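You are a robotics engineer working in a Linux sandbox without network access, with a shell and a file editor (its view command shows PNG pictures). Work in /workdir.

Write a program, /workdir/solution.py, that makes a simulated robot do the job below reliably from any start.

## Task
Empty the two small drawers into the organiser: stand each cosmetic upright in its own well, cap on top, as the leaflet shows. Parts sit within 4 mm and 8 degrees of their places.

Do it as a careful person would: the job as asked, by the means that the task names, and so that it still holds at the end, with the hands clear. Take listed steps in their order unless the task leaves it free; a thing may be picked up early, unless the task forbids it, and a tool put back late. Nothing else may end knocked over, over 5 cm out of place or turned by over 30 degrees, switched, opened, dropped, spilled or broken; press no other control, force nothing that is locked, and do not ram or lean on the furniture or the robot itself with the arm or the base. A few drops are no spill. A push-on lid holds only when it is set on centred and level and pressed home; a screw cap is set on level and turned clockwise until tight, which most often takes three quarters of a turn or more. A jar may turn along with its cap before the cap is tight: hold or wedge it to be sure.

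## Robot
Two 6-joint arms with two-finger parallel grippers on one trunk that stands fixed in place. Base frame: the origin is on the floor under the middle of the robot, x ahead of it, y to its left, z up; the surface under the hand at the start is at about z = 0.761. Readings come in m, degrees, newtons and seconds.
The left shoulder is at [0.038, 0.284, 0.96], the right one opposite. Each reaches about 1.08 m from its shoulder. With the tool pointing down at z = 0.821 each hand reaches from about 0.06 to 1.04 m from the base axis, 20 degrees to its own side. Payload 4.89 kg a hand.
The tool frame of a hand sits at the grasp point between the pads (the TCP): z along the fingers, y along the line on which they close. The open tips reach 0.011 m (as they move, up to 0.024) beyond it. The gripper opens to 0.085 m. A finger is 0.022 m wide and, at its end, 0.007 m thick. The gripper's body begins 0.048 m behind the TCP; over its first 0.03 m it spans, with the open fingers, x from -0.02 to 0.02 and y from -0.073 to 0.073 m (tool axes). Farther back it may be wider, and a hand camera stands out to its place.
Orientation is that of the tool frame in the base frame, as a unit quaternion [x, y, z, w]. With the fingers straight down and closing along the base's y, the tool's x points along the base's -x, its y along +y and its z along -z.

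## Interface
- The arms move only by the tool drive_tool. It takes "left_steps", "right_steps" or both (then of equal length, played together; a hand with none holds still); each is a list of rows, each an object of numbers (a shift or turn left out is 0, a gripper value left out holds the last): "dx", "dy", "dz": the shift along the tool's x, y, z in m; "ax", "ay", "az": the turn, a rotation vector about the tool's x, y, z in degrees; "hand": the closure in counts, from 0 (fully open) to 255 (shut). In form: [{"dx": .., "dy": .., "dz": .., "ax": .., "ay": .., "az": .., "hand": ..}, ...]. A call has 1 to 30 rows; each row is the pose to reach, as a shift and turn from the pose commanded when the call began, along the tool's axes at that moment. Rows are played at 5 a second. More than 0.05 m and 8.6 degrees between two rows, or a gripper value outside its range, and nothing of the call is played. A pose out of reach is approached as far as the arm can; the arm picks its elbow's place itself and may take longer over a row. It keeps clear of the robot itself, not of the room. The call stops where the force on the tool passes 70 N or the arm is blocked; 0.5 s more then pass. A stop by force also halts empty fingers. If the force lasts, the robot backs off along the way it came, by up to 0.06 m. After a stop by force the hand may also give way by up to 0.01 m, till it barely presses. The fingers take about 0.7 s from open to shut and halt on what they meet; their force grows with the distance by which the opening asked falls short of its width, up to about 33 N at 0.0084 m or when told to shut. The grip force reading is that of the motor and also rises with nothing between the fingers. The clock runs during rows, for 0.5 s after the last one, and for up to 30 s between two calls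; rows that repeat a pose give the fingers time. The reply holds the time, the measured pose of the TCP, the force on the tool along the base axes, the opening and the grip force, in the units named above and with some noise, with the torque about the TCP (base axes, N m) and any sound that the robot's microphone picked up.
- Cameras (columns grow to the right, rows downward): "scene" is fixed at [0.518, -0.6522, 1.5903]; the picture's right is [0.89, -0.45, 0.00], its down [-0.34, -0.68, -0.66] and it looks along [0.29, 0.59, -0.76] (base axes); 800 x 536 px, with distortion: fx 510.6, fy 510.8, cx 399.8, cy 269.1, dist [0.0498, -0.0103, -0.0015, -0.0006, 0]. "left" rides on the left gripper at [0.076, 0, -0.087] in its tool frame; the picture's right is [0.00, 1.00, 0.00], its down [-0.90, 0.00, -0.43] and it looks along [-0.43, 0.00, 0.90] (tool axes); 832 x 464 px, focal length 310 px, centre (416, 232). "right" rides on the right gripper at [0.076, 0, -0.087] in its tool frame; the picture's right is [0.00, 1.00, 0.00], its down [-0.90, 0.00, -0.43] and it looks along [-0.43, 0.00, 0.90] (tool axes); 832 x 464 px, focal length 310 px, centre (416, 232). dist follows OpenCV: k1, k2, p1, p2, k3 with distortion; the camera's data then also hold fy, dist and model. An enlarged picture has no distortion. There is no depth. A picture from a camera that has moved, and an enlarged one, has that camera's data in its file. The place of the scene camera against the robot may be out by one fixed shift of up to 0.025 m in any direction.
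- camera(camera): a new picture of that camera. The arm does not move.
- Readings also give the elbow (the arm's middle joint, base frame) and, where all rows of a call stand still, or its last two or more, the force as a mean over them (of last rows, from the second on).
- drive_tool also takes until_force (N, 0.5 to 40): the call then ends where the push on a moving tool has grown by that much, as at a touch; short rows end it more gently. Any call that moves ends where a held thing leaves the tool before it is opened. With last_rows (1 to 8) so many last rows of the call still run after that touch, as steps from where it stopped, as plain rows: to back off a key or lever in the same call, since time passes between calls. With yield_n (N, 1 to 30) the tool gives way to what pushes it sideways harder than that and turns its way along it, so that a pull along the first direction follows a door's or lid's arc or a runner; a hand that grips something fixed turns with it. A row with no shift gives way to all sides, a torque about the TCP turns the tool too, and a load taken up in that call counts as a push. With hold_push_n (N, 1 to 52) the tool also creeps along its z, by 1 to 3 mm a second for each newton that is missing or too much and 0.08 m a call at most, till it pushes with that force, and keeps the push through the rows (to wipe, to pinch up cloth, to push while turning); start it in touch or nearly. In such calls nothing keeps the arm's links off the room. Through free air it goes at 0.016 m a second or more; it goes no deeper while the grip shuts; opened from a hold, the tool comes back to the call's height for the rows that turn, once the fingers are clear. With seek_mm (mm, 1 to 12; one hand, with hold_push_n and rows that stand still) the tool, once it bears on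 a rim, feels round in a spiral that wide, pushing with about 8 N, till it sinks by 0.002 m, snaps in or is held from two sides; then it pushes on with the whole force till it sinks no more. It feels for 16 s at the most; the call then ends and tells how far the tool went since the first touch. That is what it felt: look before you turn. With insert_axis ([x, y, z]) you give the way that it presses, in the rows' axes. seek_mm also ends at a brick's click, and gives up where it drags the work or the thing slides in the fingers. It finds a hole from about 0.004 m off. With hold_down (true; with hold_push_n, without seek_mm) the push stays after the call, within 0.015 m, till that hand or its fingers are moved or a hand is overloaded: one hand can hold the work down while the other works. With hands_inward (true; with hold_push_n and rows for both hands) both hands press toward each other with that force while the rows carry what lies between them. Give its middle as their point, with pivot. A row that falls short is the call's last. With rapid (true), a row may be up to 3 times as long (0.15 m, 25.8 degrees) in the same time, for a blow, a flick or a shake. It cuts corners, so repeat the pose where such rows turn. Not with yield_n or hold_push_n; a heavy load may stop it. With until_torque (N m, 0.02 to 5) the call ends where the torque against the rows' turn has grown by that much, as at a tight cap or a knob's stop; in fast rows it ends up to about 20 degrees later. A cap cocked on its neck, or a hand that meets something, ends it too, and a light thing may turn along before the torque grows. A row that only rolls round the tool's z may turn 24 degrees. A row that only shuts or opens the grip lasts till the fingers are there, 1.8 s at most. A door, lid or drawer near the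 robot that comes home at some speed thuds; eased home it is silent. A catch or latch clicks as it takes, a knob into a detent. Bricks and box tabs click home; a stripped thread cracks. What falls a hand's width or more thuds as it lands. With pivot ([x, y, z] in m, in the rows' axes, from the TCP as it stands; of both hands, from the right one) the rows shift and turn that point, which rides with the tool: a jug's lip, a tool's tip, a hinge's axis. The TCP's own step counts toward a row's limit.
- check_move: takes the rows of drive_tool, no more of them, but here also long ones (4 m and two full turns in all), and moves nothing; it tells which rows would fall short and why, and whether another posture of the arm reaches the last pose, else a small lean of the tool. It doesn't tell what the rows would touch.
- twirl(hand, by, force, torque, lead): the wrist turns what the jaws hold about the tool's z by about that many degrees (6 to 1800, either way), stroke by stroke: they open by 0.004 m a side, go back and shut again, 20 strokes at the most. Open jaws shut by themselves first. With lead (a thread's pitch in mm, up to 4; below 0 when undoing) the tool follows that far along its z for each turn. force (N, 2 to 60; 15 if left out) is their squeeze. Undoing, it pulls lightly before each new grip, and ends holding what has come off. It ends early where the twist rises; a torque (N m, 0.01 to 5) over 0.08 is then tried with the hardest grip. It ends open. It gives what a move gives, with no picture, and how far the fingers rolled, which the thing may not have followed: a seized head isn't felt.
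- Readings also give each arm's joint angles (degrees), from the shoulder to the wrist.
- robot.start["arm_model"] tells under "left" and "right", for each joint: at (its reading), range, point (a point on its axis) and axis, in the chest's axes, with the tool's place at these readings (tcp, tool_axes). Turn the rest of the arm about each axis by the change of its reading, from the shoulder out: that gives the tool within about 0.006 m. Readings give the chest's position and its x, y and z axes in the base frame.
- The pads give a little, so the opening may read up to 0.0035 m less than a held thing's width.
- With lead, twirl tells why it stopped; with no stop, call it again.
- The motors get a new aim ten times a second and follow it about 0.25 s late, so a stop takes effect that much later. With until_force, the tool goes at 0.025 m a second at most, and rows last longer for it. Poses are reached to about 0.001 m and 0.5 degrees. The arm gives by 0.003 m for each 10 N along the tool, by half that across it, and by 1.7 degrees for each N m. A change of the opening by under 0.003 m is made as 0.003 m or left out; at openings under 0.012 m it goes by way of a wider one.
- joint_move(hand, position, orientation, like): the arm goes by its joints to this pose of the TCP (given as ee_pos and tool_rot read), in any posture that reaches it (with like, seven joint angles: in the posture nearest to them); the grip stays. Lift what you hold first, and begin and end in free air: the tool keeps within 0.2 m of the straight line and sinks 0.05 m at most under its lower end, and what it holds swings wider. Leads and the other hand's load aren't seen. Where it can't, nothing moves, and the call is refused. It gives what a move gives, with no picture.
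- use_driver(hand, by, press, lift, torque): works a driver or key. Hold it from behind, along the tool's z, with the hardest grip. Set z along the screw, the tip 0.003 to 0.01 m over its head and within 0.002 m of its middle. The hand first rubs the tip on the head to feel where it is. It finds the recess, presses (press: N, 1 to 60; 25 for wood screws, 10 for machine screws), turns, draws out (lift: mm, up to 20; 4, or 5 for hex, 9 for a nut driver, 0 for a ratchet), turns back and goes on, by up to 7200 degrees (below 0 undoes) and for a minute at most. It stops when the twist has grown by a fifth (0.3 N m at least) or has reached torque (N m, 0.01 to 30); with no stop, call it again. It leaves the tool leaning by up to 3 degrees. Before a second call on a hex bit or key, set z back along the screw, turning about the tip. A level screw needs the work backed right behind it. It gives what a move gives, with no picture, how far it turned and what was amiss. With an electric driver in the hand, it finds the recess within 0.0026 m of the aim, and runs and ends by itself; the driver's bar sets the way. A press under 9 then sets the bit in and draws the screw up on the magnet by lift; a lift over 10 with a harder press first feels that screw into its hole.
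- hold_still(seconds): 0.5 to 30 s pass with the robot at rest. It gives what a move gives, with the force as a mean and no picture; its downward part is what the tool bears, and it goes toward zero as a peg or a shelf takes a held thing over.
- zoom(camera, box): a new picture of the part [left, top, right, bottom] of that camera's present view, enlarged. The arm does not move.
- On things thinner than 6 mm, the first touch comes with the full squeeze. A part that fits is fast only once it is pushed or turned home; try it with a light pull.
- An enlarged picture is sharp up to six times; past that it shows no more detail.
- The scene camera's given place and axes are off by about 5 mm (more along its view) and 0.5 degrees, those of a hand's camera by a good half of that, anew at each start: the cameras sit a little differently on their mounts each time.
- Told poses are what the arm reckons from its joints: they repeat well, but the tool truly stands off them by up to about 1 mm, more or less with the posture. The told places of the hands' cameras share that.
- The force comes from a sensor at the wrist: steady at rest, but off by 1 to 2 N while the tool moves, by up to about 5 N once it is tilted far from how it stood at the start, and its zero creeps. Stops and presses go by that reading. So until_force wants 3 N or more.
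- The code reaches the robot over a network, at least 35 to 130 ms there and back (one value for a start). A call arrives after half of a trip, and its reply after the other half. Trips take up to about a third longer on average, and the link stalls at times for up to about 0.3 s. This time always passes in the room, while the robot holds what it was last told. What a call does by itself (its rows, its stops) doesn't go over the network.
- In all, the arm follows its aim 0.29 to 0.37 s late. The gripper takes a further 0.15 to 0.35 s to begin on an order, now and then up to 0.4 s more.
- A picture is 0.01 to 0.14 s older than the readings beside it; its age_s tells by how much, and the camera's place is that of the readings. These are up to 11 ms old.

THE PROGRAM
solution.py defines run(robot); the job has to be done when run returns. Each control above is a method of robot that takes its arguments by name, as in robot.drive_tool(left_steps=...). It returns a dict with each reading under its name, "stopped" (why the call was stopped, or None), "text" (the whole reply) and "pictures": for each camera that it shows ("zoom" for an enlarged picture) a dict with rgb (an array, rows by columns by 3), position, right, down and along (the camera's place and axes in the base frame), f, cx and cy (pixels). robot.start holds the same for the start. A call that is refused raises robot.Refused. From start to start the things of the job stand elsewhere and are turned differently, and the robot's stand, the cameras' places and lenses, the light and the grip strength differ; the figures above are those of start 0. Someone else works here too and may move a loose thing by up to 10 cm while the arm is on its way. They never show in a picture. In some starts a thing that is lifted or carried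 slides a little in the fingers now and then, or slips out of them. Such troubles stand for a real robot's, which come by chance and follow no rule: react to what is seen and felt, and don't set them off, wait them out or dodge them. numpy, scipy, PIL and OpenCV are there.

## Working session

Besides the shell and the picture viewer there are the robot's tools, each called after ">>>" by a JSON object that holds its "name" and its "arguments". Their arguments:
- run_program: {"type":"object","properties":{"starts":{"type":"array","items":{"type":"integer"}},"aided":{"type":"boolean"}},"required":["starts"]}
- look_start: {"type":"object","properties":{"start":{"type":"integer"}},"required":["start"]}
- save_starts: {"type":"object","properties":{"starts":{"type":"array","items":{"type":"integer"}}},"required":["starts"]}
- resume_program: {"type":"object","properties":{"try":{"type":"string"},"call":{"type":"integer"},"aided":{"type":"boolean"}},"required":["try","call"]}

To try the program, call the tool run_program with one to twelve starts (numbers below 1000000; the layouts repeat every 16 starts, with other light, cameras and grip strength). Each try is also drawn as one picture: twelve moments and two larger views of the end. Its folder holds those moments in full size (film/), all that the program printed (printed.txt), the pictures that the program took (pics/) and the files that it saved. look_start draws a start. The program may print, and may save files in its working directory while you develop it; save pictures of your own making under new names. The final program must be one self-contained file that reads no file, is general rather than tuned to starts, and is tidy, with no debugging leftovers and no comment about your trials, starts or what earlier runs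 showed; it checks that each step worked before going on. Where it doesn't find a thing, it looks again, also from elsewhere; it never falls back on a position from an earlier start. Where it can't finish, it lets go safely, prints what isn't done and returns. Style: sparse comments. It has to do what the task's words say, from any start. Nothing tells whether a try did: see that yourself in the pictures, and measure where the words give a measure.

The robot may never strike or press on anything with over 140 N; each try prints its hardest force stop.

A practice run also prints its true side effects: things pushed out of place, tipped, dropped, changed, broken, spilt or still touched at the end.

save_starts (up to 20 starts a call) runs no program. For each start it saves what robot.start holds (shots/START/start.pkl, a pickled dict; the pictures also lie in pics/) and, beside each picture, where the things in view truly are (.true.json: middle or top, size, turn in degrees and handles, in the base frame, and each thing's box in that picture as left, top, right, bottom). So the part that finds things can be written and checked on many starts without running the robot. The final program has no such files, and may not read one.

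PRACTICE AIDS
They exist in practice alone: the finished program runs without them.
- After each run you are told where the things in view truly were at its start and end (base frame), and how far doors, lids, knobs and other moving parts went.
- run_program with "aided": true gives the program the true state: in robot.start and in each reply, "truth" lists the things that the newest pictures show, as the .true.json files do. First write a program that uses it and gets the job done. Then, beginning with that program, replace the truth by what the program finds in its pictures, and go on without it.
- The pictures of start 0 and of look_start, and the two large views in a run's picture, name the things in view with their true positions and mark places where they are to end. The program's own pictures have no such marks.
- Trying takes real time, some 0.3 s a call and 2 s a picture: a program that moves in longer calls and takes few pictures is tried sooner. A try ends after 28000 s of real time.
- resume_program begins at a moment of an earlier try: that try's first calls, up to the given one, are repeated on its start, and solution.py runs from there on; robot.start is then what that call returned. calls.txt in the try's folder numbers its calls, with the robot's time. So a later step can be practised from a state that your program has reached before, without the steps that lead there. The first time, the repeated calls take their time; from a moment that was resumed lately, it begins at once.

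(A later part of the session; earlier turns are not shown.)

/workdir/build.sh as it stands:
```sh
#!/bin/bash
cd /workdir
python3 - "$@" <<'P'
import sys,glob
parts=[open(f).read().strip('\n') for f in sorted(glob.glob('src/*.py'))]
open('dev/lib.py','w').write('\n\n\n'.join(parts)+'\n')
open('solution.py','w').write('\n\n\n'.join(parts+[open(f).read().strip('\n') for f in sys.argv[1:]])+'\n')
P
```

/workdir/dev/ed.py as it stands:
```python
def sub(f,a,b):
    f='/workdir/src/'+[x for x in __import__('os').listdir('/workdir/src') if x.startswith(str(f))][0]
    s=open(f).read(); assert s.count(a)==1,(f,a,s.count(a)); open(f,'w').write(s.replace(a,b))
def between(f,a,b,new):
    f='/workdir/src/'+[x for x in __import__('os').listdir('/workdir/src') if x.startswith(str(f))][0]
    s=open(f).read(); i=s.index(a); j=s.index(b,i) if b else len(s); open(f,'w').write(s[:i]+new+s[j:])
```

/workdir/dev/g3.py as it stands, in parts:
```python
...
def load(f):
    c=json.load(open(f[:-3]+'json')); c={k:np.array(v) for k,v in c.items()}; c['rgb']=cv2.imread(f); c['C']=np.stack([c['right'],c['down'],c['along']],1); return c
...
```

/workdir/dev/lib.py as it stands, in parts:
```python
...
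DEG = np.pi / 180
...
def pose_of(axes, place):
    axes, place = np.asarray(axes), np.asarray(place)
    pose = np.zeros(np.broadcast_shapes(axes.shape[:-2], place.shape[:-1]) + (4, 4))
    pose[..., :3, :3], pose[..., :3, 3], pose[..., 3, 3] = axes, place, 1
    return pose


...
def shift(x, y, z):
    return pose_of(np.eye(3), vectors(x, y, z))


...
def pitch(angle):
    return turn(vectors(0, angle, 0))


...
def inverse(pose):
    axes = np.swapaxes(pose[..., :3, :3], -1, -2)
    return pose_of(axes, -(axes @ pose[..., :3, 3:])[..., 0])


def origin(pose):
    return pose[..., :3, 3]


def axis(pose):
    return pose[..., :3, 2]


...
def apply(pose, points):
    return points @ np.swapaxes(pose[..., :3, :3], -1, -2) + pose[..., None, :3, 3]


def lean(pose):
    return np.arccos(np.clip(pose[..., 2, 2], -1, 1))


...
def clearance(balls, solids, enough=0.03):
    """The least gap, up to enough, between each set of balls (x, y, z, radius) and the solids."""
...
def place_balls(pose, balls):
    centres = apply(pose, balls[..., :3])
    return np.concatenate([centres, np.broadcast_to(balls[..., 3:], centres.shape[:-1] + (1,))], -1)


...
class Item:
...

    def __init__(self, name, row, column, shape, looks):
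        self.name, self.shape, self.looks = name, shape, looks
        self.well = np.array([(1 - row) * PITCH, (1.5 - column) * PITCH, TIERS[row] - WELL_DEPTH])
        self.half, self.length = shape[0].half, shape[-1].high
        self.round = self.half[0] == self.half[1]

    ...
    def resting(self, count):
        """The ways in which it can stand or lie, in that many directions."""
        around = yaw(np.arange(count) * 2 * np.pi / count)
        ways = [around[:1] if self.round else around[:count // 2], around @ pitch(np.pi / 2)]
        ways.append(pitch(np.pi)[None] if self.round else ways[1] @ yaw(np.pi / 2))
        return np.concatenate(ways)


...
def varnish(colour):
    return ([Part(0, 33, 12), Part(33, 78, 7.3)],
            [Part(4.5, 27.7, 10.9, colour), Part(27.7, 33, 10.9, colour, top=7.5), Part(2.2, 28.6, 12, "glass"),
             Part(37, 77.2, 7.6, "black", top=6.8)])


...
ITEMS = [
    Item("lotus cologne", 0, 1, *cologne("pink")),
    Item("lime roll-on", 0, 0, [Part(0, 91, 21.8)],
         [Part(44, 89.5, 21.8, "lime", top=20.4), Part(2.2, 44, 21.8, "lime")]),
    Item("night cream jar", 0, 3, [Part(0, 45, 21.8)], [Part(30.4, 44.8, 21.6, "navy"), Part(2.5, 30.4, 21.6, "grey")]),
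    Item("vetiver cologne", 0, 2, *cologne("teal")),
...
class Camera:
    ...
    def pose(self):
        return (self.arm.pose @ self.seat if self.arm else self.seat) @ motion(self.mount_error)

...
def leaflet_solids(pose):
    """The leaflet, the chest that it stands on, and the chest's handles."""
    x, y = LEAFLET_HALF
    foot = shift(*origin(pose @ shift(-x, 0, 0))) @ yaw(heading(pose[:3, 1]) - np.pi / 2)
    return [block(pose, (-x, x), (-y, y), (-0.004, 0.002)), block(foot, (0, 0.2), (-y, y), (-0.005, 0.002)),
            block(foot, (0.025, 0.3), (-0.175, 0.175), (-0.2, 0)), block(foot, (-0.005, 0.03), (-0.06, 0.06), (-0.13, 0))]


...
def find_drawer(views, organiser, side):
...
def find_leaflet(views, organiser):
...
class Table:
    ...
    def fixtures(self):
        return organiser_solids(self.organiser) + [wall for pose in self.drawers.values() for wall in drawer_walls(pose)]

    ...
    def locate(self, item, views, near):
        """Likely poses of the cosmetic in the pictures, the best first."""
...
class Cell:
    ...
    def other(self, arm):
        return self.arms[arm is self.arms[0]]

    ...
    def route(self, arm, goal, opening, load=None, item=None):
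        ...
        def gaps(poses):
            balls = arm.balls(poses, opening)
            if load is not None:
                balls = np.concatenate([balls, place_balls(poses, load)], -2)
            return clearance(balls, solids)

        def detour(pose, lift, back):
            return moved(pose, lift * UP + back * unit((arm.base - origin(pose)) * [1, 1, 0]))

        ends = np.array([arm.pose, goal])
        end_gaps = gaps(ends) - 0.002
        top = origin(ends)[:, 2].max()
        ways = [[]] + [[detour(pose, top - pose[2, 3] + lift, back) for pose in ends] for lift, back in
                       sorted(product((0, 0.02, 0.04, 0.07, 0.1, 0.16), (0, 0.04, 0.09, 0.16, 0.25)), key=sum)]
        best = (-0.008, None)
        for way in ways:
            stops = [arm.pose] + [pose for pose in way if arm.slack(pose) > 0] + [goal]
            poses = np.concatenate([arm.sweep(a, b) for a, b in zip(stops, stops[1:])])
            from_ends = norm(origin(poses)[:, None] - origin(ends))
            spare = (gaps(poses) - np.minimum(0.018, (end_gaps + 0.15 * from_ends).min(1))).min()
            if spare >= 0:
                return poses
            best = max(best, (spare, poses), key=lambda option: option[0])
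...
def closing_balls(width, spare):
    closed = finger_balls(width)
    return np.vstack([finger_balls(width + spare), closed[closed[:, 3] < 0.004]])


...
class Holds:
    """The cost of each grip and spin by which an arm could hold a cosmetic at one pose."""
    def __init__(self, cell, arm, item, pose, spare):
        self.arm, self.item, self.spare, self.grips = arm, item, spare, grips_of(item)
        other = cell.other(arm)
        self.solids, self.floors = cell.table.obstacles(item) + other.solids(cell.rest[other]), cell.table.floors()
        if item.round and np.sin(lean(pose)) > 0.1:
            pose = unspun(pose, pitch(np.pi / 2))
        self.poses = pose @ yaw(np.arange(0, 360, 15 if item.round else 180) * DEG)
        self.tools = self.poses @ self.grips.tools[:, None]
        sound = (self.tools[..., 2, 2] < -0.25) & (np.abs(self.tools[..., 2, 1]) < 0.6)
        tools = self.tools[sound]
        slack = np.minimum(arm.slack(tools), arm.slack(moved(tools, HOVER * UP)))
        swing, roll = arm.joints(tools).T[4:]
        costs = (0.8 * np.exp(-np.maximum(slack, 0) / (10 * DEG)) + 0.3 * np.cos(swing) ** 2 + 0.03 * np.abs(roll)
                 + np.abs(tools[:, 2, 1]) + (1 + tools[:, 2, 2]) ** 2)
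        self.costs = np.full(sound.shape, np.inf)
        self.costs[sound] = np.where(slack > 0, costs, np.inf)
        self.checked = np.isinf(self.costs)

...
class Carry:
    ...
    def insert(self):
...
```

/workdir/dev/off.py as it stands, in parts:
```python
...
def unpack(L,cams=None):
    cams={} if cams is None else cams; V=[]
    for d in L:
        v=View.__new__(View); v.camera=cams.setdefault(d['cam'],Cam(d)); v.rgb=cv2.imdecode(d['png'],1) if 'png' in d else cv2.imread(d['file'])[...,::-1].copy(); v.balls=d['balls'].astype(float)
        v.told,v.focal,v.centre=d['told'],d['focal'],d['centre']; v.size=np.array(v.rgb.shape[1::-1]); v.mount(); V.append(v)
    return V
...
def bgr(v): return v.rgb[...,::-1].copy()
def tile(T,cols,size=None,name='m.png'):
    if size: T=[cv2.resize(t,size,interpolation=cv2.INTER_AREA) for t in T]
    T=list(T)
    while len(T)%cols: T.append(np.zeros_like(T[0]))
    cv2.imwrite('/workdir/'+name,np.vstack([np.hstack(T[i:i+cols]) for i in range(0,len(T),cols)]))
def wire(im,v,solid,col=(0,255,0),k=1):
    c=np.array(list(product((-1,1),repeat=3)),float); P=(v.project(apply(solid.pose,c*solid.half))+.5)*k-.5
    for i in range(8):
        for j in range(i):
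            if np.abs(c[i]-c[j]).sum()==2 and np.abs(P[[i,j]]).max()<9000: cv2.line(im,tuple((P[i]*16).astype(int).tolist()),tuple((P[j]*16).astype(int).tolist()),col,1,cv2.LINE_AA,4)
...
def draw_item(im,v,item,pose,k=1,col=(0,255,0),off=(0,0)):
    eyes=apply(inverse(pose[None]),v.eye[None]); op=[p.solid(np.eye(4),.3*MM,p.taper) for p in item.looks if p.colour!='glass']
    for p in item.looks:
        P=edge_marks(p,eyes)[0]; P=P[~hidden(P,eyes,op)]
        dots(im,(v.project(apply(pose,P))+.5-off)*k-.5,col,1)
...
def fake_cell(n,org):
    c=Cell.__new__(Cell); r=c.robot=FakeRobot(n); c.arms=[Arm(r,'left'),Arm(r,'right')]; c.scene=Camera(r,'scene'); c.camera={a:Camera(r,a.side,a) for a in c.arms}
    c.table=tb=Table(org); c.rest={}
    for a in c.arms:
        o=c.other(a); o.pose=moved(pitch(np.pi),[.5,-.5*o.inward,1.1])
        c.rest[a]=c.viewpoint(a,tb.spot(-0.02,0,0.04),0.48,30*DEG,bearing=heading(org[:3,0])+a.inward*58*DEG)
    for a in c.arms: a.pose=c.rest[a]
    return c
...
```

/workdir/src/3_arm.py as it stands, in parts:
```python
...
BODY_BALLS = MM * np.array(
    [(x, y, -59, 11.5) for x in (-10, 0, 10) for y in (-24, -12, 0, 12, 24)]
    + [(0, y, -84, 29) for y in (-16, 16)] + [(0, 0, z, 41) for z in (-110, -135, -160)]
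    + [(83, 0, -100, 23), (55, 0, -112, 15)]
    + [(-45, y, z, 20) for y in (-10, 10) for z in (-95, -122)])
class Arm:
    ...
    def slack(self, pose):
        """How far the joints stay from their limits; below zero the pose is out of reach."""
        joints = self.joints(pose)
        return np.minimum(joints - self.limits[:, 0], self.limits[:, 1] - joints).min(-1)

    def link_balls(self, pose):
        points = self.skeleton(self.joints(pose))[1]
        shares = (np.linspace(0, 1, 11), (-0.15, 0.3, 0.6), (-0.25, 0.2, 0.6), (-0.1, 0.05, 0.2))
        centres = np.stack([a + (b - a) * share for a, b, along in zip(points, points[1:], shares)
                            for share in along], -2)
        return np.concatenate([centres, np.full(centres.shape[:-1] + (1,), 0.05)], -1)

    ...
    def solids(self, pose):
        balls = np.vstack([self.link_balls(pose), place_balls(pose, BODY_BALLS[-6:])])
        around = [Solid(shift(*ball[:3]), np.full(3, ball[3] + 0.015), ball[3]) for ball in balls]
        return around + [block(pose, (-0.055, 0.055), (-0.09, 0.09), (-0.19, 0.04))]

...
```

```bash
cd /workdir && python3 - <<'E'
import sys; sys.path.insert(0,'dev')
from ed import *
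between(7,'        def detour','        best = (-0.008','''        def detour(pose, lift, back):
            x, y, _ = origin(pose)
            return pose_of(pose[:3, :3], [min(x, far - back), y, top + lift])

        ends = np.array([arm.pose, goal])
        end_gaps = gaps(ends) - 0.002
        far, _, top = origin(ends).max(0)
        sizes = product((0, 0.02, 0.04, 0.07, 0.1, 0.16), (0, 0.04, 0.08, 0.13, 0.2))
        ways = [[]] + [[detour(pose, *size) for pose in ends]
                       for size in sorted(sizes, key=lambda size: 2.5 * size[0] + size[1])]
''')
sub(8,'''        self.costs = np.full(sound''','''        across = arm.inward * origin(inverse(cell.table.organiser) @ pose)[1] > 0.13
        self.costs = np.full(sound''')
sub(8,'np.where(slack > 0, costs, np.inf)','np.where(slack > 0, costs + 2 * across, np.inf)')
E
./build.sh; cat > dev/t15.py <<'E'
from off import *
n=2
D=pickle.load(open(glob.glob(f'runs/00[67]_start{n}/survey.pkl')[0],'rb')); org=D['org']; tr=D['truth']; c=fake_cell(n,org); tb=c.table
for a in c.arms: tb.drawers[a]=find_drawer(unpack(D[a.side])[:2],org,-a.inward)[0]
tb.furniture=leaflet_solids(find_leaflet(unpack(D['leaf']),org)[0])
it=ITEMS[4]; V=unpack(D['left']); p=tb.locate(it,V,origin(tb.drawers[c.arms[0]]))[0].pose; print(tr[it.name],origin(p),axis(p))
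for a in c.arms:
    H=Holds(c,a,it,p,.007); ok=np.isfinite(H.costs); print(a.side,ok.sum(), 'max slack',a.slack(H.tools[H.tools[...,2,2]<-.25]).max()/DEG)
    if ok.any():
        t=H.tools[ok]; f=np.array([closing_balls(w,.007) for w in H.grips.widths[np.nonzero(ok)[0]]]); fb=place_balls(t,f)
        fl=clearance(fb,H.floors); print('floor ok',(fl>.001).sum(), 'tilts',np.percentile(180-lean(t)/DEG,[0,10,50,100]))
        for nm,S in (('fix',tb.fixtures()),('furn',tb.furniture),('other',c.other(a).solids(c.rest[c.other(a)]))):
            print(nm,[(clearance(b,S)[fl>.001].max()*1e3).round(1) for b in (fb,place_balls(t,BODY_BALLS),a.link_balls(t))] if (fl>.001).any() else '')
T=[]
for v in V[:2]:
    im=bgr(v); draw_item(im,v,it,p)
    for s in tb.furniture[2:]: wire(im,v,s)
    T.append(im)
tile(T,2)
E
python3 dev/t15.py; python3 dev/t14.py nig,lim 6 24 26 31
```

```text
{'name': 'mint nail varnish', 'centre': [1.058, 0.019, 0.772], 'size': [0.024, 0.024, 0.078], 'yaw': -59.0, 'tilt': 96, 'foot_top_z': [0.754, 0.79]} [1.02 0.02 0.77] [0.99 0.13 0.  ]
left 542 max slack 26.61523811043149
floor ok 38 tilts [37.7  38.29 52.24 68.53]
fix [np.float64(-7.2), np.float64(1.2), np.float64(25.2)]
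furn [np.float64(30.0), np.float64(30.0), np.float64(30.0)]
other [np.float64(30.0), np.float64(30.0), np.float64(30.0)]
right 415 max slack 23.651158747312554
floor ok 33 tilts [37.7  44.81 56.36 68.53]
fix [np.float64(-6.1), np.float64(-14.6), np.float64(27.3)]
furn [np.float64(30.0), np.float64(30.0), np.float64(30.0)]
other [np.float64(30.0), np.float64(30.0), np.float64(30.0)]
--- 6 [0.89 0.   0.77]
lime r | r c0.92 b45 h78 e8 w44 sl58,32 r-3,15 W rows 14,18 top 101 0.5s
night  | l c0.90 b35 h38 e7 w44 sl48,27 r-36,-3 W rows 9,20 top 101 0.4s
--- 24 [ 0.89 -0.22  0.77]
lime r | r c0.46 b25 h54 e6 w44 sl62,38 r4,-51 W rows 13,17 top 101 0.3s
night  | l c0.08 b15 h10 e0 w44 sl49,42 r3,5 S rows 8,15 top 65 | r c0.54 b15 h30 e5 w44 sl60,47 r7,2 W rows 10,11 top 101 1.5s
--- 26 [ 0.89 -0.21  0.76]
lime r | r c0.46 b25 h54 e6 w44 sl62,37 r6,-49 W rows 13,17 top 101 0.3s
night  | l c0.08 b15 h10 e0 w44 sl46,45 r-3,4 S rows 8,14 top 65 | r c0.54 b15 h30 e5 w44 sl61,47 r-8,4 W rows 10,11 top 101 1.6s
--- 31 [ 0.87 -0.18  0.76]
lime r | r c0.40 b15 h50 e0 w44 sl62,32 r6,-48 W rows 13,17 top 101 0.4s
night  | l c0.33 b35 h26 e7 w44 sl28,53 r17,4 S rows 11,15 top 74 | r c0.53 b15 h30 e5 w44 sl57,53 r-5,4 W rows 10,11 top 101 1.8s
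```

View /workdir/m.png

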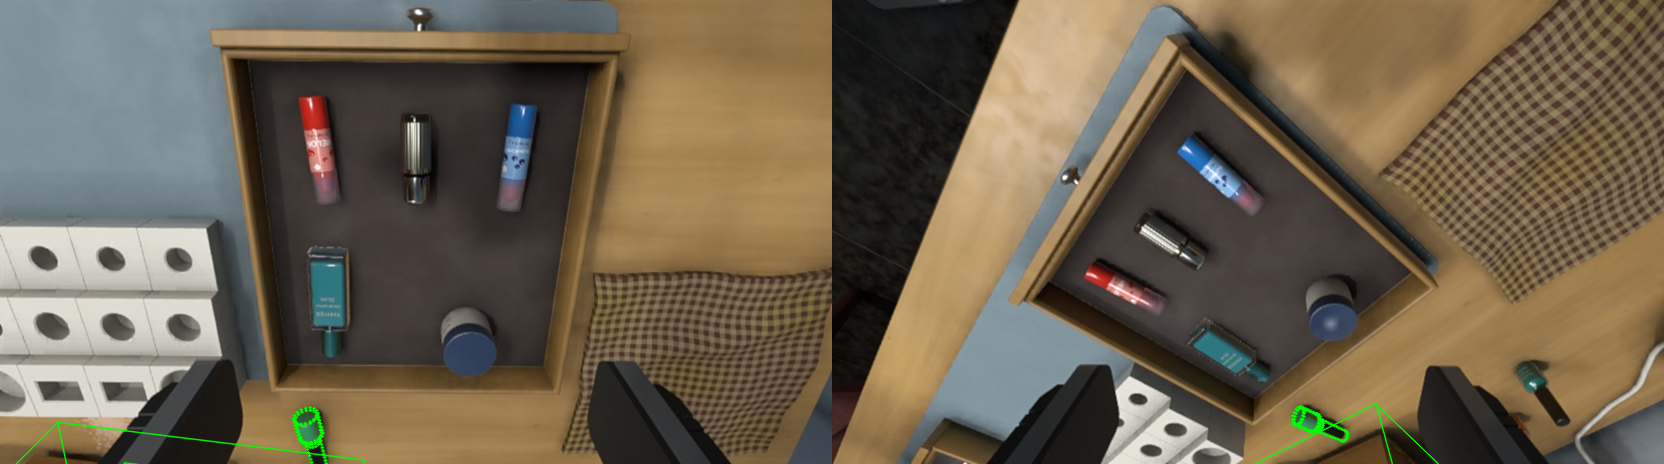

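```bash
cd /workdir && python3 - <<'E'
import sys; sys.path.insert(0,'dev')
from ed import *
sub(2,'around @ pitch(np.pi / 2)]','around @ pitch(np.pi / 2 + self.droop)]')
sub(2,'''shape, looks):
        self.name, self.shape, self.looks = name, shape, looks''','''shape, looks, droop=0.0):
        self.name, self.shape, self.looks, self.droop = name, shape, looks, droop''')
sub(2,'"black", top=6.8)])','"black", top=6.8)], 6 * DEG)')
E
./build.sh; cat >> dev/t15.py <<'E'
a=c.arms[0]; H=Holds(c,a,it,p,.007); print(apply(inverse(tb.drawers[a]),origin(p)[None]))
for g,s in zip(*np.nonzero(np.isfinite(H.costs))):
    t=H.tools[g,s]; G=H.grips.tools[g]; fb=place_balls(t,closing_balls(H.grips.widths[g],.007)); fl=clearance(fb,H.floors)
    if fl>-.001 and G[1,1]<0: print('b%.0f'%(np.arccos(-G[2,2])/DEG),G[1,1]<0,origin(G@shift(0,0,.0243))*1e3,'spin',s*15,'sl %.0f'%(a.slack(t)/DEG),'floor %.1f'%(fl*1e3),[round(float(clearance(b,tb.fixtures()))*1e3) for b in (fb,place_balls(t,BODY_BALLS))])
E
python3 dev/t15.py | cut -c1-150 | head -50
```

```text
{'name': 'mint nail varnish', 'centre': [1.058, 0.019, 0.772], 'size': [0.024, 0.024, 0.078], 'yaw': -59.0, 'tilt': 96, 'foot_top_z': [0.754, 0.79]} [
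left 514 max slack 28.062851531774925
floor ok 83 tilts [32.13 40.05 50.46 62.69]
fix [np.float64(6.9), np.float64(17.7), np.float64(30.0)]
furn [np.float64(30.0), np.float64(30.0), np.float64(30.0)]
other [np.float64(30.0), np.float64(30.0), np.float64(30.0)]
right 330 max slack 24.183166048950806
floor ok 37 tilts [40.05 41.13 54.58 62.69]
fix [np.float64(-4.0), np.float64(4.6), np.float64(30.0)]
furn [np.float64(30.0), np.float64(30.0), np.float64(30.0)]
other [np.float64(30.0), np.float64(30.0), np.float64(30.0)]
[[ 0.19 -0.11  0.  ]]
b125 True [3.59 0.   6.07] spin 345 sl 7 floor 1.5 [3, 16]
b125 True [4.79 0.   6.07] spin 345 sl 7 floor 0.3 [2, 15]
b125 True [ 1.79  0.   10.07] spin 345 sl 3 floor 2.8 [7, 18]
b125 True [ 3.59  0.   10.07] spin 345 sl 3 floor 1.0 [6, 16]
b125 True [ 4.79  0.   10.07] spin 345 sl 2 floor -0.1 [6, 15]
b135 True [8.31 0.   6.09] spin 0 sl 8 floor 0.1 [-3, 7]
b135 True [ 2.11  0.   10.09] spin 0 sl 4 floor 5.8 [-2, 13]
b135 True [ 2.11  0.   10.09] spin 345 sl 16 floor 0.9 [-3, 7]
b135 True [ 3.31  0.   10.09] spin 0 sl 4 floor 4.6 [-2, 11]
b135 True [ 3.31  0.   10.09] spin 345 sl 16 floor -0.2 [-3, 6]
b135 True [ 8.31  0.   10.09] spin 0 sl 4 floor -0.3 [-3, 6]
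b135 True [ 0.31  0.   14.09] spin 345 sl 16 floor 2.2 [0, 9]
b135 True [ 2.11  0.   14.09] spin 345 sl 16 floor 0.5 [-2, 7]
b135 True [ 3.31  0.   14.09] spin 345 sl 16 floor -0.7 [-3, 6]
b135 True [ 0.31  0.   18.09] spin 345 sl 15 floor 1.8 [1, 9]
b135 True [ 2.11  0.   18.09] spin 345 sl 15 floor 0.1 [0, 7]
b135 True [ 0.31  0.   22.09] spin 345 sl 13 floor 1.4 [4, 9]
b135 True [ 2.11  0.   22.09] spin 345 sl 13 floor -0.3 [2, 8]
b135 True [ 0.31  0.   26.09] spin 345 sl 10 floor 1.0 [7, 11]
b135 True [ 2.11  0.   26.09] spin 345 sl 10 floor -0.8 [6, 9]
b135 True [ 0.31  0.   30.09] spin 345 sl 6 floor 0.6 [9, 13]
b145 True [7.06 0.   6.1 ] spin 0 sl 6 floor -0.1 [-12, -12]
b145 True [ 2.06  0.   10.1 ] spin 0 sl 6 floor 4.5 [-6, -7]
b145 True [ 2.06  0.   10.1 ] spin 345 sl 16 floor -0.4 [-11, -6]
b145 True [ 7.06  0.   10.1 ] spin 0 sl 6 floor -0.5 [-9, -12]
b145 True [-0.94  0.   14.1 ] spin 0 sl 6 floor 7.1 [-4, -5]
b145 True [-0.94  0.   14.1 ] spin 345 sl 16 floor 2.0 [-9, -3]
b145 True [ 0.86  0.   14.1 ] spin 0 sl 6 floor 5.3 [-5, -7]
b145 True [ 0.86  0.   14.1 ] spin 345 sl 16 floor 0.3 [-11, -5]
b145 True [ 2.06  0.   14.1 ] spin 0 sl 6 floor 4.1 [-6, -8]
b145 True [ 2.06  0.   14.1 ] spin 345 sl 16 floor -0.9 [-12, -6]
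b145 True [ 7.06  0.   14.1 ] spin 0 sl 6 floor -0.9 [-6, -13]
b145 True [-0.94  0.   18.1 ] spin 0 sl 6 floor 6.6 [-4, -5]
b145 True [-0.94  0.   18.1 ] spin 345 sl 16 floor 1.6 [-10, -3]
b145 True [ 0.86  0.   18.1 ] spin 0 sl 6 floor 4.9 [-5, -7]
b145 True [ 0.86  0.   18.1 ] spin 345 sl 16 floor -0.1 [-12, -5]
b145 True [ 2.06  0.   18.1 ] spin 0 sl 6 floor 3.7 [-6, -8]
b145 True [-0.94  0.   22.1 ] spin 0 sl 6 floor 6.2 [-4, -6]
```

```bash
cd /workdir && wc -l src/*.py && cat build.sh
```

```text
   18 src/0_head.py
  171 src/1_geom.py
  130 src/2_items.py
  163 src/3_arm.py
  180 src/4_view.py
  202 src/5_fixtures.py
  239 src/6_find.py
  233 src/7_cell.py
  155 src/8_plan.py
  132 src/9_job.py
 1623 total
#!/bin/bash
cd /workdir
python3 - "$@" <<'P'
import sys,glob
parts=[open(f).read().strip('\n') for f in sorted(glob.glob('src/*.py'))]
open('dev/lib.py','w').write('\n\n\n'.join(parts)+'\n')
open('solution.py','w').write('\n\n\n'.join(parts+[open(f).read().strip('\n') for f in sys.argv[1:]])+'\n')
P
```

```bash
cd /workdir && cat src/0_*.py src/1_*.py src/2_*.py src/3_*.py
```

```text
"""Empty the two drawers into the cosmetics organiser, as the leaflet shows.

Poses are 4x4 matrices in the base frame. A cosmetic's own frame sits in the middle of
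its foot with z toward the cap; the organiser's sits under its middle with x to the back.
"""
from collections import namedtuple
from functools import cached_property, lru_cache
from itertools import product

import cv2
import numpy as np
from scipy.optimize import least_squares
from scipy.spatial.transform import Rotation

MM = 0.001
DEG = np.pi / 180
UP = np.array([0.0, 0.0, 1.0])
RANDOM = np.random.default_rng(0)
# ---------------------------------------------------------------- geometry

def dot(a, b):
    return np.einsum("...i,...i->...", a, b)


def norm(v):
    return np.sqrt(dot(v, v))


def unit(v):
    v = np.asarray(v, float)
    return v / (norm(v)[..., None] + 1e-12)


def vectors(*parts):
    return np.stack(np.broadcast_arrays(*parts), -1).astype(float)


def grid(*axes):
    return [a.ravel() for a in np.meshgrid(*axes, indexing="ij")]


def pose_of(axes, place):
    axes, place = np.asarray(axes), np.asarray(place)
    pose = np.zeros(np.broadcast_shapes(axes.shape[:-2], place.shape[:-1]) + (4, 4))
    pose[..., :3, :3], pose[..., :3, 3], pose[..., 3, 3] = axes, place, 1
    return pose


def turn(rotvec):
    rotvec = np.asarray(rotvec, float)
    axes = Rotation.from_rotvec(rotvec.reshape(-1, 3)).as_matrix()
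    return pose_of(axes.reshape(rotvec.shape[:-1] + (3, 3)), np.zeros(3))


def shift(x, y, z):
    return pose_of(np.eye(3), vectors(x, y, z))


def yaw(angle):
    return turn(vectors(0, 0, angle))


def pitch(angle):
    return turn(vectors(0, angle, 0))


def motion(step):
    """The pose made of a shift and a rotation vector, six numbers in all."""
    return pose_of(turn(step[..., 3:])[..., :3, :3], step[..., :3])


def rotvec_of(pose):
    return Rotation.from_matrix(pose[..., :3, :3]).as_rotvec()


def inverse(pose):
    axes = np.swapaxes(pose[..., :3, :3], -1, -2)
    return pose_of(axes, -(axes @ pose[..., :3, 3:])[..., 0])


def origin(pose):
    return pose[..., :3, 3]


def axis(pose):
    return pose[..., :3, 2]


def moved(pose, by):
    return pose_of(pose[..., :3, :3], origin(pose) + by)


def apply(pose, points):
    return points @ np.swapaxes(pose[..., :3, :3], -1, -2) + pose[..., None, :3, 3]


def lean(pose):
    return np.arccos(np.clip(pose[..., 2, 2], -1, 1))


def heading(vector):
    return np.arctan2(vector[..., 1], vector[..., 0])


def apart(a, b):
    """The distance and the angle between two poses."""
    change = inverse(a) @ b
    return norm(origin(change)), norm(rotvec_of(change))


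def unspun(pose, like):
    """The pose turned about its own z, so that its x comes nearest to that of like."""
    y = unit(np.cross(axis(pose), like[..., :3, 0]))
    return pose_of(np.stack([np.cross(y, axis(pose)), y, axis(pose)], -1), origin(pose))


# A box whose four upright edges are rounded, up to a cylinder.
Solid = namedtuple("Solid", "pose half rounding")


def block(pose, x, y, z, rounding=0.0):
    spans = np.array([x, y, z], float)
    return Solid(pose @ shift(*spans.mean(1)), np.ptp(spans, axis=1) / 2, rounding)


def clearance(balls, solids, enough=0.03):
    """The least gap, up to enough, between each set of balls (x, y, z, radius) and the solids."""
    flat = balls.reshape(-1, 4)
    gaps = np.full(len(flat), float(enough))
    low, high = (flat[:, :3] - flat[:, 3:] - enough).T.copy(), (flat[:, :3] + flat[:, 3:] + enough).T.copy()
    for solid in solids:
        middle, size = origin(solid.pose)[:, None], np.abs(solid.pose[:3, :3]) @ solid.half[:, None]
        near = np.flatnonzero(((low < middle + size) & (high > middle - size)).all(0))
        out = np.abs((flat[near, :3] - origin(solid.pose)) @ solid.pose[:3, :3]) - solid.half
        x, y, z = out[:, 0] + solid.rounding, out[:, 1] + solid.rounding, out[:, 2]
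        side = corner_distance(x, y) - solid.rounding
        gaps[near] = np.minimum(gaps[near], corner_distance(side, z) - flat[near, 3])
    return gaps.reshape(balls.shape[:-1]).min(-1)


def distance_to(points, solids, enough):
    return clearance(np.insert(points, 3, 0, -1)[..., None, :], solids, enough)


def corner_distance(a, b):
    return np.hypot(np.maximum(a, 0), np.maximum(b, 0)) + np.minimum(np.maximum(a, b), 0)


def place_balls(pose, balls):
    centres = apply(pose, balls[..., :3])
    return np.concatenate([centres, np.broadcast_to(balls[..., 3:], centres.shape[:-1] + (1,))], -1)


def hidden(points, eye, solids):
    """Which points have one of the solids between them and the eye."""
    result = np.zeros(np.broadcast_shapes(points.shape, eye.shape)[:-1], bool)
    for solid in solids:
        start = (points - origin(solid.pose)) @ solid.pose[:3, :3]
        ray = (eye - origin(solid.pose)) @ solid.pose[:3, :3] - start + 1e-12
        a, b = (-solid.half - start) / ray, (solid.half - start) / ray
        start, ray = start[..., :2], ray[..., :2]
        radius = norm(solid.half[:2] - solid.rounding) + solid.rounding
        nearest = -dot(start, ray) / dot(ray, ray)
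        within = np.sqrt(np.maximum(nearest ** 2 + (radius ** 2 - dot(start, start)) / dot(ray, ray), 0))
        enter = np.maximum(np.minimum(a, b).max(-1), nearest - within)
        leave = np.minimum(np.maximum(a, b).min(-1), nearest + within)
        result |= (enter < leave) & (enter > 0) & (enter < 1)
    return result


def optimise(score, start, spread, rounds=12, count=120, about=np.zeros(3)):
    """Cross-entropy search for the best pose near start; spread is per base axis, shift and turn."""
    pivot = origin(start @ shift(*about))

    def posed(steps):
        return moved(motion(steps * spread) @ moved(start, -pivot), pivot)

    mean, cover = np.zeros(6), np.eye(6)
    weights = np.log(16.5 / np.arange(1, 17))
    weights /= weights.sum()
    for _ in range(rounds):
        steps = mean + RANDOM.standard_normal((count, 6)) @ np.linalg.cholesky(cover).T
        steps[0] = mean
        best = steps[np.argsort(-score(posed(steps)))[:len(weights)]]
        mean, previous = weights @ best, mean
        best = best - (mean + previous) / 2
        cover = 0.35 * cover + 0.65 * (best.T * weights) @ best + 1e-8 * np.eye(6)
    found = posed(mean)
    return found, float(score(found[None])[0])
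# ---------------------------------------------------------------- what the things are like

ROUGH_HEIGHT = 0.765
PITCH, TIERS = 0.054, (0.056, 0.041, 0.026)
WELL_DEPTH, WELL_PLAY, CHAMFER = 0.02, 0.001, 0.0012
DRAWER_HALF, WALL = (0.13, 0.12), 0.007
DRAWER_FLOOR, DRAWER_RIM, DRAWER_FRONT = 0.005, 0.033, 0.041
BOARD_HALF, BOARD_THICKNESS = (0.16, 0.41), 0.006
LEAFLET_HALF = (0.149, 0.21)

# Hue in degrees and saturation.
COLOURS = {
    "pink": (339, 0.41), "teal": (189, 0.57), "lime": (81, 0.68), "navy": (222, 0.44),
    "mint": (149, 0.54), "lilac": (263, 0.48), "apricot": (21, 0.7), "brick": (6, 0.67),
    "blue": (211, 0.8), "pale blue": (211, 0.41), "yellow": (50, 0.9), "pale yellow": (46, 0.38),
    "red": (4, 0.82), "pale red": (3, 0.36), "rose": (330, 0.19)}


def rectangle(half_x, half_y, count):
    share = (np.arange(count) + 0.5) / count * 2 - 1
    points = [vectors(s * half_x, share * half_y, 0) for s in (1, -1)]
    points += [vectors(share * half_x, s * half_y, 0) for s in (1, -1)]
    outward = np.repeat([[1.0, 0, 0], [-1, 0, 0], [0, 1, 0], [0, -1, 0]], count, 0)
    return np.vstack(points), outward


def outline(half):
    """Sixteen points round a circle or an oblong, and the way out at each."""
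    if half[0] != half[1]:
        return rectangle(*half, 4)
    angles = (np.arange(16) + 0.5) * np.pi / 8
    outward = vectors(np.cos(angles), np.sin(angles), 0)
    return half[0] * outward, outward


class Part:
    """A round or oblong stretch of a cosmetic, given in mm; top is the radius that it tapers to."""

    def __init__(self, low, high, half, colour=None, top=None):
        self.low, self.high, self.colour = low * MM, high * MM, colour
        self.half = np.ones(2) * half * MM
        self.taper = 1 if top is None else top / half
        self.rounding = self.half[0] if np.isscalar(half) else 2 * MM

    def solid(self, pose, inset=0.0, taper=1.0):
        x, y = self.half * taper - inset
        return block(pose, (-x, x), (-y, y), (self.low + inset, self.high - inset), self.rounding * taper - inset)

    def at(self, points, share):
        """Points of the part's section, moved that share of the way up."""
        return points * (1 + share * (self.taper - 1)) + (self.low + share * (self.high - self.low)) * UP


class Item:
    """A cosmetic: its well, its rough shape, and the parts by which it is recognised, the plainest first."""

    def __init__(self, name, row, column, shape, looks, droop=0.0):
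        self.name, self.shape, self.looks, self.droop = name, shape, looks, droop
        self.well = np.array([(1 - row) * PITCH, (1.5 - column) * PITCH, TIERS[row] - WELL_DEPTH])
        self.half, self.length = shape[0].half, shape[-1].high
        self.round = self.half[0] == self.half[1]

    def solids(self, pose):
        return [part.solid(pose) for part in self.shape]

    def balls(self, pose):
        balls = [(0, 0, z, part.half.max()) for part in self.shape
                 for z in np.linspace(part.low + 0.6 * part.half.max(), part.high - 0.6 * part.half.max(), 5)]
        return place_balls(pose, np.array(balls))

    def like(self, pose, other):
        """Of the poses that look the same as this one, the nearest to the other."""
        if self.round:
            return unspun(pose, other)
        return pose if pose[:3, 0] @ other[:3, 0] > 0 else pose @ yaw(np.pi)

    def middle(self, pose):
        return origin(pose) + axis(pose) * self.length / 2

    def corners(self, pose, margin=0.0):
        x, y = self.half + margin
        return apply(pose, vectors(*grid((-x, x), (-y, y), (-margin, self.length + margin))))

    def lowest(self, pose):
        up = pose[..., 2, :3]
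        drops = [np.abs(up[..., :2]) @ (part.half - part.rounding) + part.rounding * norm(up[..., :2])
                 - np.minimum(part.low * up[..., 2], part.high * up[..., 2]) for part in self.shape]
        return pose[..., 2, 3] - np.max(drops, 0)

    def resting(self, count):
        """The ways in which it can stand or lie, in that many directions."""
        around = yaw(np.arange(count) * 2 * np.pi / count)
        ways = [around[:1] if self.round else around[:count // 2], around @ pitch(np.pi / 2 + self.droop)]
        ways.append(pitch(np.pi)[None] if self.round else ways[1] @ yaw(np.pi / 2))
        return np.concatenate(ways)


def cologne(colour):
    return ([Part(0, 72, (9, 16)), Part(72, 99, 8.4)],
            [Part(8.5, 68, (7, 14.1), colour), Part(0.5, 71, (8.7, 15.7), "glass"), Part(72, 98.6, 8.4, colour)])


def varnish(colour):
    return ([Part(0, 33, 12), Part(33, 78, 7.3)],
            [Part(4.5, 27.7, 10.9, colour), Part(27.7, 33, 10.9, colour, top=7.5), Part(2.2, 28.6, 12, "glass"),
             Part(37, 77.2, 7.6, "black", top=6.8)], 6 * DEG)


def balm(colour):
    return ([Part(0, 76, 9.3)],
            [Part(0.1, 21.7, 9.3, colour), Part(21.7, 51.9, 9.45, "pale " + colour), Part(51.9, 75.6, 9.3, "rose")])


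# In the order of the leaflet's steps; rows count from the back and columns from the left.
ITEMS = [
    Item("lotus cologne", 0, 1, *cologne("pink")),
    Item("lime roll-on", 0, 0, [Part(0, 91, 21.8)],
         [Part(44, 89.5, 21.8, "lime", top=20.4), Part(2.2, 44, 21.8, "lime")]),
    Item("night cream jar", 0, 3, [Part(0, 45, 21.8)], [Part(30.4, 44.8, 21.6, "navy"), Part(2.5, 30.4, 21.6, "grey")]),
    Item("vetiver cologne", 0, 2, *cologne("teal")),
    Item("mint nail varnish", 1, 1, *varnish("mint")),
    Item("lilac nail varnish", 1, 0, *varnish("lilac")),
    Item("musk oil roller", 1, 3, [Part(0, 43, 11), Part(43, 66, 8.9)],
         [Part(5.9, 38.3, 11.2, "ribbed"), Part(0.6, 5.9, 10.5, "black"), Part(38.3, 41.3, 11.2), Part(44.7, 64.7, 8.9)]),
    Item("apricot nail varnish", 1, 2, *varnish("apricot")),
    Item("blueberry lip balm", 2, 1, *balm("blue")),
    Item("banana lip balm", 2, 0, *balm("yellow")),
    Item("brick lipstick", 2, 3, [Part(0, 66, 9.2)],
         [Part(0.2, 7.1, 9.2, "brick"), Part(7.1, 28, 9.2, "black"), Part(28, 59.4, 9.2, "black"), Part(59.4, 66, 9.2)]),
    Item("melon lip balm", 2, 2, *balm("red"))]
# ---------------------------------------------------------------- arms

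FULL_OPENING = 0.0853


class Trouble(Exception):
    """A step did not work out."""


def tip_reach(opening):
    return np.interp(opening, [0, 0.022, 0.035, 0.052, 0.07, FULL_OPENING],
                     [0.0245, 0.0243, 0.0235, 0.0212, 0.0168, 0.011])


def finger_balls(opening):
    """Both fingers as balls in the tool frame."""
    # Across, out from the pad's face, back from the tip and radius, in mm.
    finger = [(x, y, 1, 1) for x in (-10, 10) for y in (1, 6)]
    finger += [(0, 3.5, 4, 3.5)] + [(x, 3, z, 3.5) for x in (-8, 8) for z in (4, 11, 18, 26, 34)]
    finger += [(x, 6.5, z, 7) for x in (-5, 5) for z in (12, 20, 28, 36)]
    finger += [(x, y, z, 8) for x in (-11, 0, 11) for y, z in ((8, 44), (16, 47), (24, 50))]
    balls = np.array(finger) * MM
    balls[:, 1] += opening / 2
    balls[:, 2] = tip_reach(opening) - balls[:, 2]
    knuckle = np.array([0, balls[-1, 1], balls[-1, 2], 0.011])
    elbow = np.array([0, 0.042 + 0.1 * opening, -0.055 - 0.35 * opening, 0.013])
    links = [ball + [x, 0, 0, 0] for ball in np.linspace(knuckle, elbow, 4)[1:] for x in (-0.008, 0.008)]
    balls = np.vstack([balls, links])
    return np.vstack([balls, balls * [1, -1, 1, 1]])


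# The gripper's body, its camera and the box opposite, as balls in the tool frame.
BODY_BALLS = MM * np.array(
    [(x, y, -59, 11.5) for x in (-10, 0, 10) for y in (-24, -12, 0, 12, 24)]
    + [(0, y, -84, 29) for y in (-16, 16)] + [(0, 0, z, 41) for z in (-110, -135, -160)]
    + [(83, 0, -100, 23), (55, 0, -112, 15)]
    + [(-45, y, z, 20) for y in (-10, 10) for z in (-95, -122)])


class Arm:
    """One arm, kept in the elbow-up posture in which it starts."""

    def __init__(self, robot, side):
        self.robot, self.side = robot, side
        self.inward = 1 if side == "right" else -1
        self.mirror = np.array([1, self.inward, 1])
        model = robot.start["arm_model"][side]
        point, hinge = np.array(model["point"]), np.array(model["axis"])
        self.base = point[0] + robot.start["chest position"]
        self.upper = norm(np.cross(point[3] - point[1], hinge[1]))
        self.fore = norm(np.cross(point[4] - point[3], hinge[1]))
        self.offset = abs((point[5] - point[0]) @ hinge[1])
        self.wrist = abs((point[6] - point[5]) @ hinge[5])
        self.hand = abs((model["tcp"] - point[5]) @ hinge[6])
        self.limits = (np.delete(model["range"], 2, 0) + [5, -5]) * DEG
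        self.limits[4] = 20 * DEG, 160 * DEG
        self.read(robot.start)
        self.asked = self.opening

    def read(self, reply):
        axes = Rotation.from_quat(reply[f"{self.side}_tool_rot"]).as_matrix()
        self.pose = pose_of(axes, reply[f"{self.side}_ee_pos"])
        self.opening = reply[f"{self.side}_width"]
        self.force = np.array(reply[f"{self.side}_ft_force"])

    def joints(self, pose):
        z, x = axis(pose) * self.mirror, pose[..., :3, 0] * self.mirror
        centre = (origin(pose) - self.base) * self.mirror - self.hand * z
        pan = heading(centre) - np.arcsin(np.minimum(1, self.offset / norm(centre[..., :2])))
        out = vectors(np.cos(pan), np.sin(pan), 0)
        across = np.cross(UP, out)
        link = unit(np.cross(z, across))
        end = centre - self.wrist * link
        r, h = dot(end, out), end[..., 2]
        bend = (r * r + h * h - self.upper ** 2 - self.fore ** 2) / (2 * self.upper * self.fore)
        elbow = np.arccos(np.clip(bend, -1, 1))
        lift = np.arctan2(r, h) - np.arctan2(self.fore * np.sin(elbow), self.upper + self.fore * np.cos(elbow))
        nod = lift + elbow - np.arctan2(-link[..., 2], dot(link, out))
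        swing = np.arccos(np.clip(dot(z, across), -1, 1))
        roll = np.arctan2(dot(np.cross(x, link), z), -dot(link, x))
        return vectors(pan, lift, elbow, nod, swing, roll)

    def skeleton(self, joints):
        """The tool's pose, and the points at which the arm bends."""
        pan, lift, elbow, nod, swing, roll = np.moveaxis(joints, -1, 0)[..., None]
        out = vectors(np.cos(pan[..., 0]), np.sin(pan[..., 0]), 0)
        across = np.cross(UP, out)

        def ray(angle):
            return np.sin(angle) * out + np.cos(angle) * UP

        link = ray(lift + elbow - nod + np.pi / 2)
        z = np.cos(swing) * across - np.sin(swing) * ray(lift + elbow - nod)
        x = -np.cos(roll) * link - np.sin(roll) * np.cross(z, link)
        bones = [self.upper * ray(lift), self.fore * ray(lift + elbow), self.offset * across,
                 self.wrist * link, self.hand * z]
        points = self.base + np.cumsum(bones, 0) * self.mirror
        x, z = x * self.mirror, z * self.mirror
        return pose_of(np.stack([x, np.cross(z, x), z], -1), points[-1]), points

    def slack(self, pose):
        """How far the joints stay from their limits; below zero the pose is out of reach."""
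        joints = self.joints(pose)
        return np.minimum(joints - self.limits[:, 0], self.limits[:, 1] - joints).min(-1)

    def link_balls(self, pose):
        points = self.skeleton(self.joints(pose))[1]
        shares = (np.linspace(0, 1, 11), (-0.15, 0.3, 0.6), (-0.25, 0.2, 0.6), (-0.1, 0.05, 0.2))
        centres = np.stack([a + (b - a) * share for a, b, along in zip(points, points[1:], shares)
                            for share in along], -2)
        return np.concatenate([centres, np.full(centres.shape[:-1] + (1,), 0.05)], -1)

    def balls(self, pose, opening):
        hand = place_balls(pose, np.vstack([finger_balls(opening), BODY_BALLS]))
        return np.concatenate([hand, self.link_balls(pose)], -2)

    def solids(self, pose):
        balls = np.vstack([self.link_balls(pose), place_balls(pose, BODY_BALLS[-6:])])
        around = [Solid(shift(*ball[:3]), np.full(3, ball[3] + 0.015), ball[3]) for ball in balls]
        return around + [block(pose, (-0.055, 0.055), (-0.09, 0.09), (-0.19, 0.04))]

    def sweep(self, start, goal):
        """Poses, a row apart, that turn as evenly moving joints would and go as straight as the reach allows."""
        a, b = self.joints(start), self.joints(goal)
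        count = 1
        while True:
            swung = self.skeleton(np.linspace(a, b, count + 1))[0]
            bow = np.linspace(origin(start), origin(goal), count + 1) - origin(swung)
            options = moved(swung, np.linspace(1, 0, 5)[:, None, None] * bow)
            slack = self.slack(options).min(1)
            poses = options[np.argmax(slack >= min(slack[-1] - DEG, 20 * DEG))]
            distances, angles = apart(poses[:-1], poses[1:])
            excess = max(distances.max() / 0.03, angles.max() / (7 * DEG))
            if excess <= 1:
                return np.concatenate([poses[1:-1], goal[None]])
            count = max(count + 1, int(count * excess))

    def line(self, goal, step=0.015, start=None):
        start = self.pose if start is None else start
        change = inverse(start) @ goal
        whole = np.r_[origin(change), rotvec_of(change)]
        count = int(max(norm(whole[:3]) / step, norm(whole[3:]) / (4 * DEG))) + 1
        return start @ motion(np.linspace(0, 1, count + 1)[1:, None] * whole)

    def drive(self, poses, opening=None, **options):
        """Play the poses and settle at the last one. Returns why the arm stopped early, if it did."""
        poses = np.concatenate([poses, poses[-1:]])
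        grip = {}
        if opening is not None:
            self.asked = opening
            grip = {"hand": int(np.clip(round(255 * (1 - opening / FULL_OPENING)), 0, 255))}
        for part in np.array_split(poses, -(-len(poses) // 30)):
            steps = inverse(self.pose) @ part
            numbers = np.hstack([origin(steps), rotvec_of(steps) / DEG]).tolist()
            rows = [dict(zip(("dx", "dy", "dz", "ax", "ay", "az"), row), **grip) for row in numbers]
            reply = self.robot.drive_tool(**{f"{self.side}_steps": rows}, **options)
            self.read(reply)
            if reply["stopped"]:
                return reply["stopped"]
        return None

    def set_opening(self, opening):
        self.drive(np.array([self.pose] * 2), opening)
```

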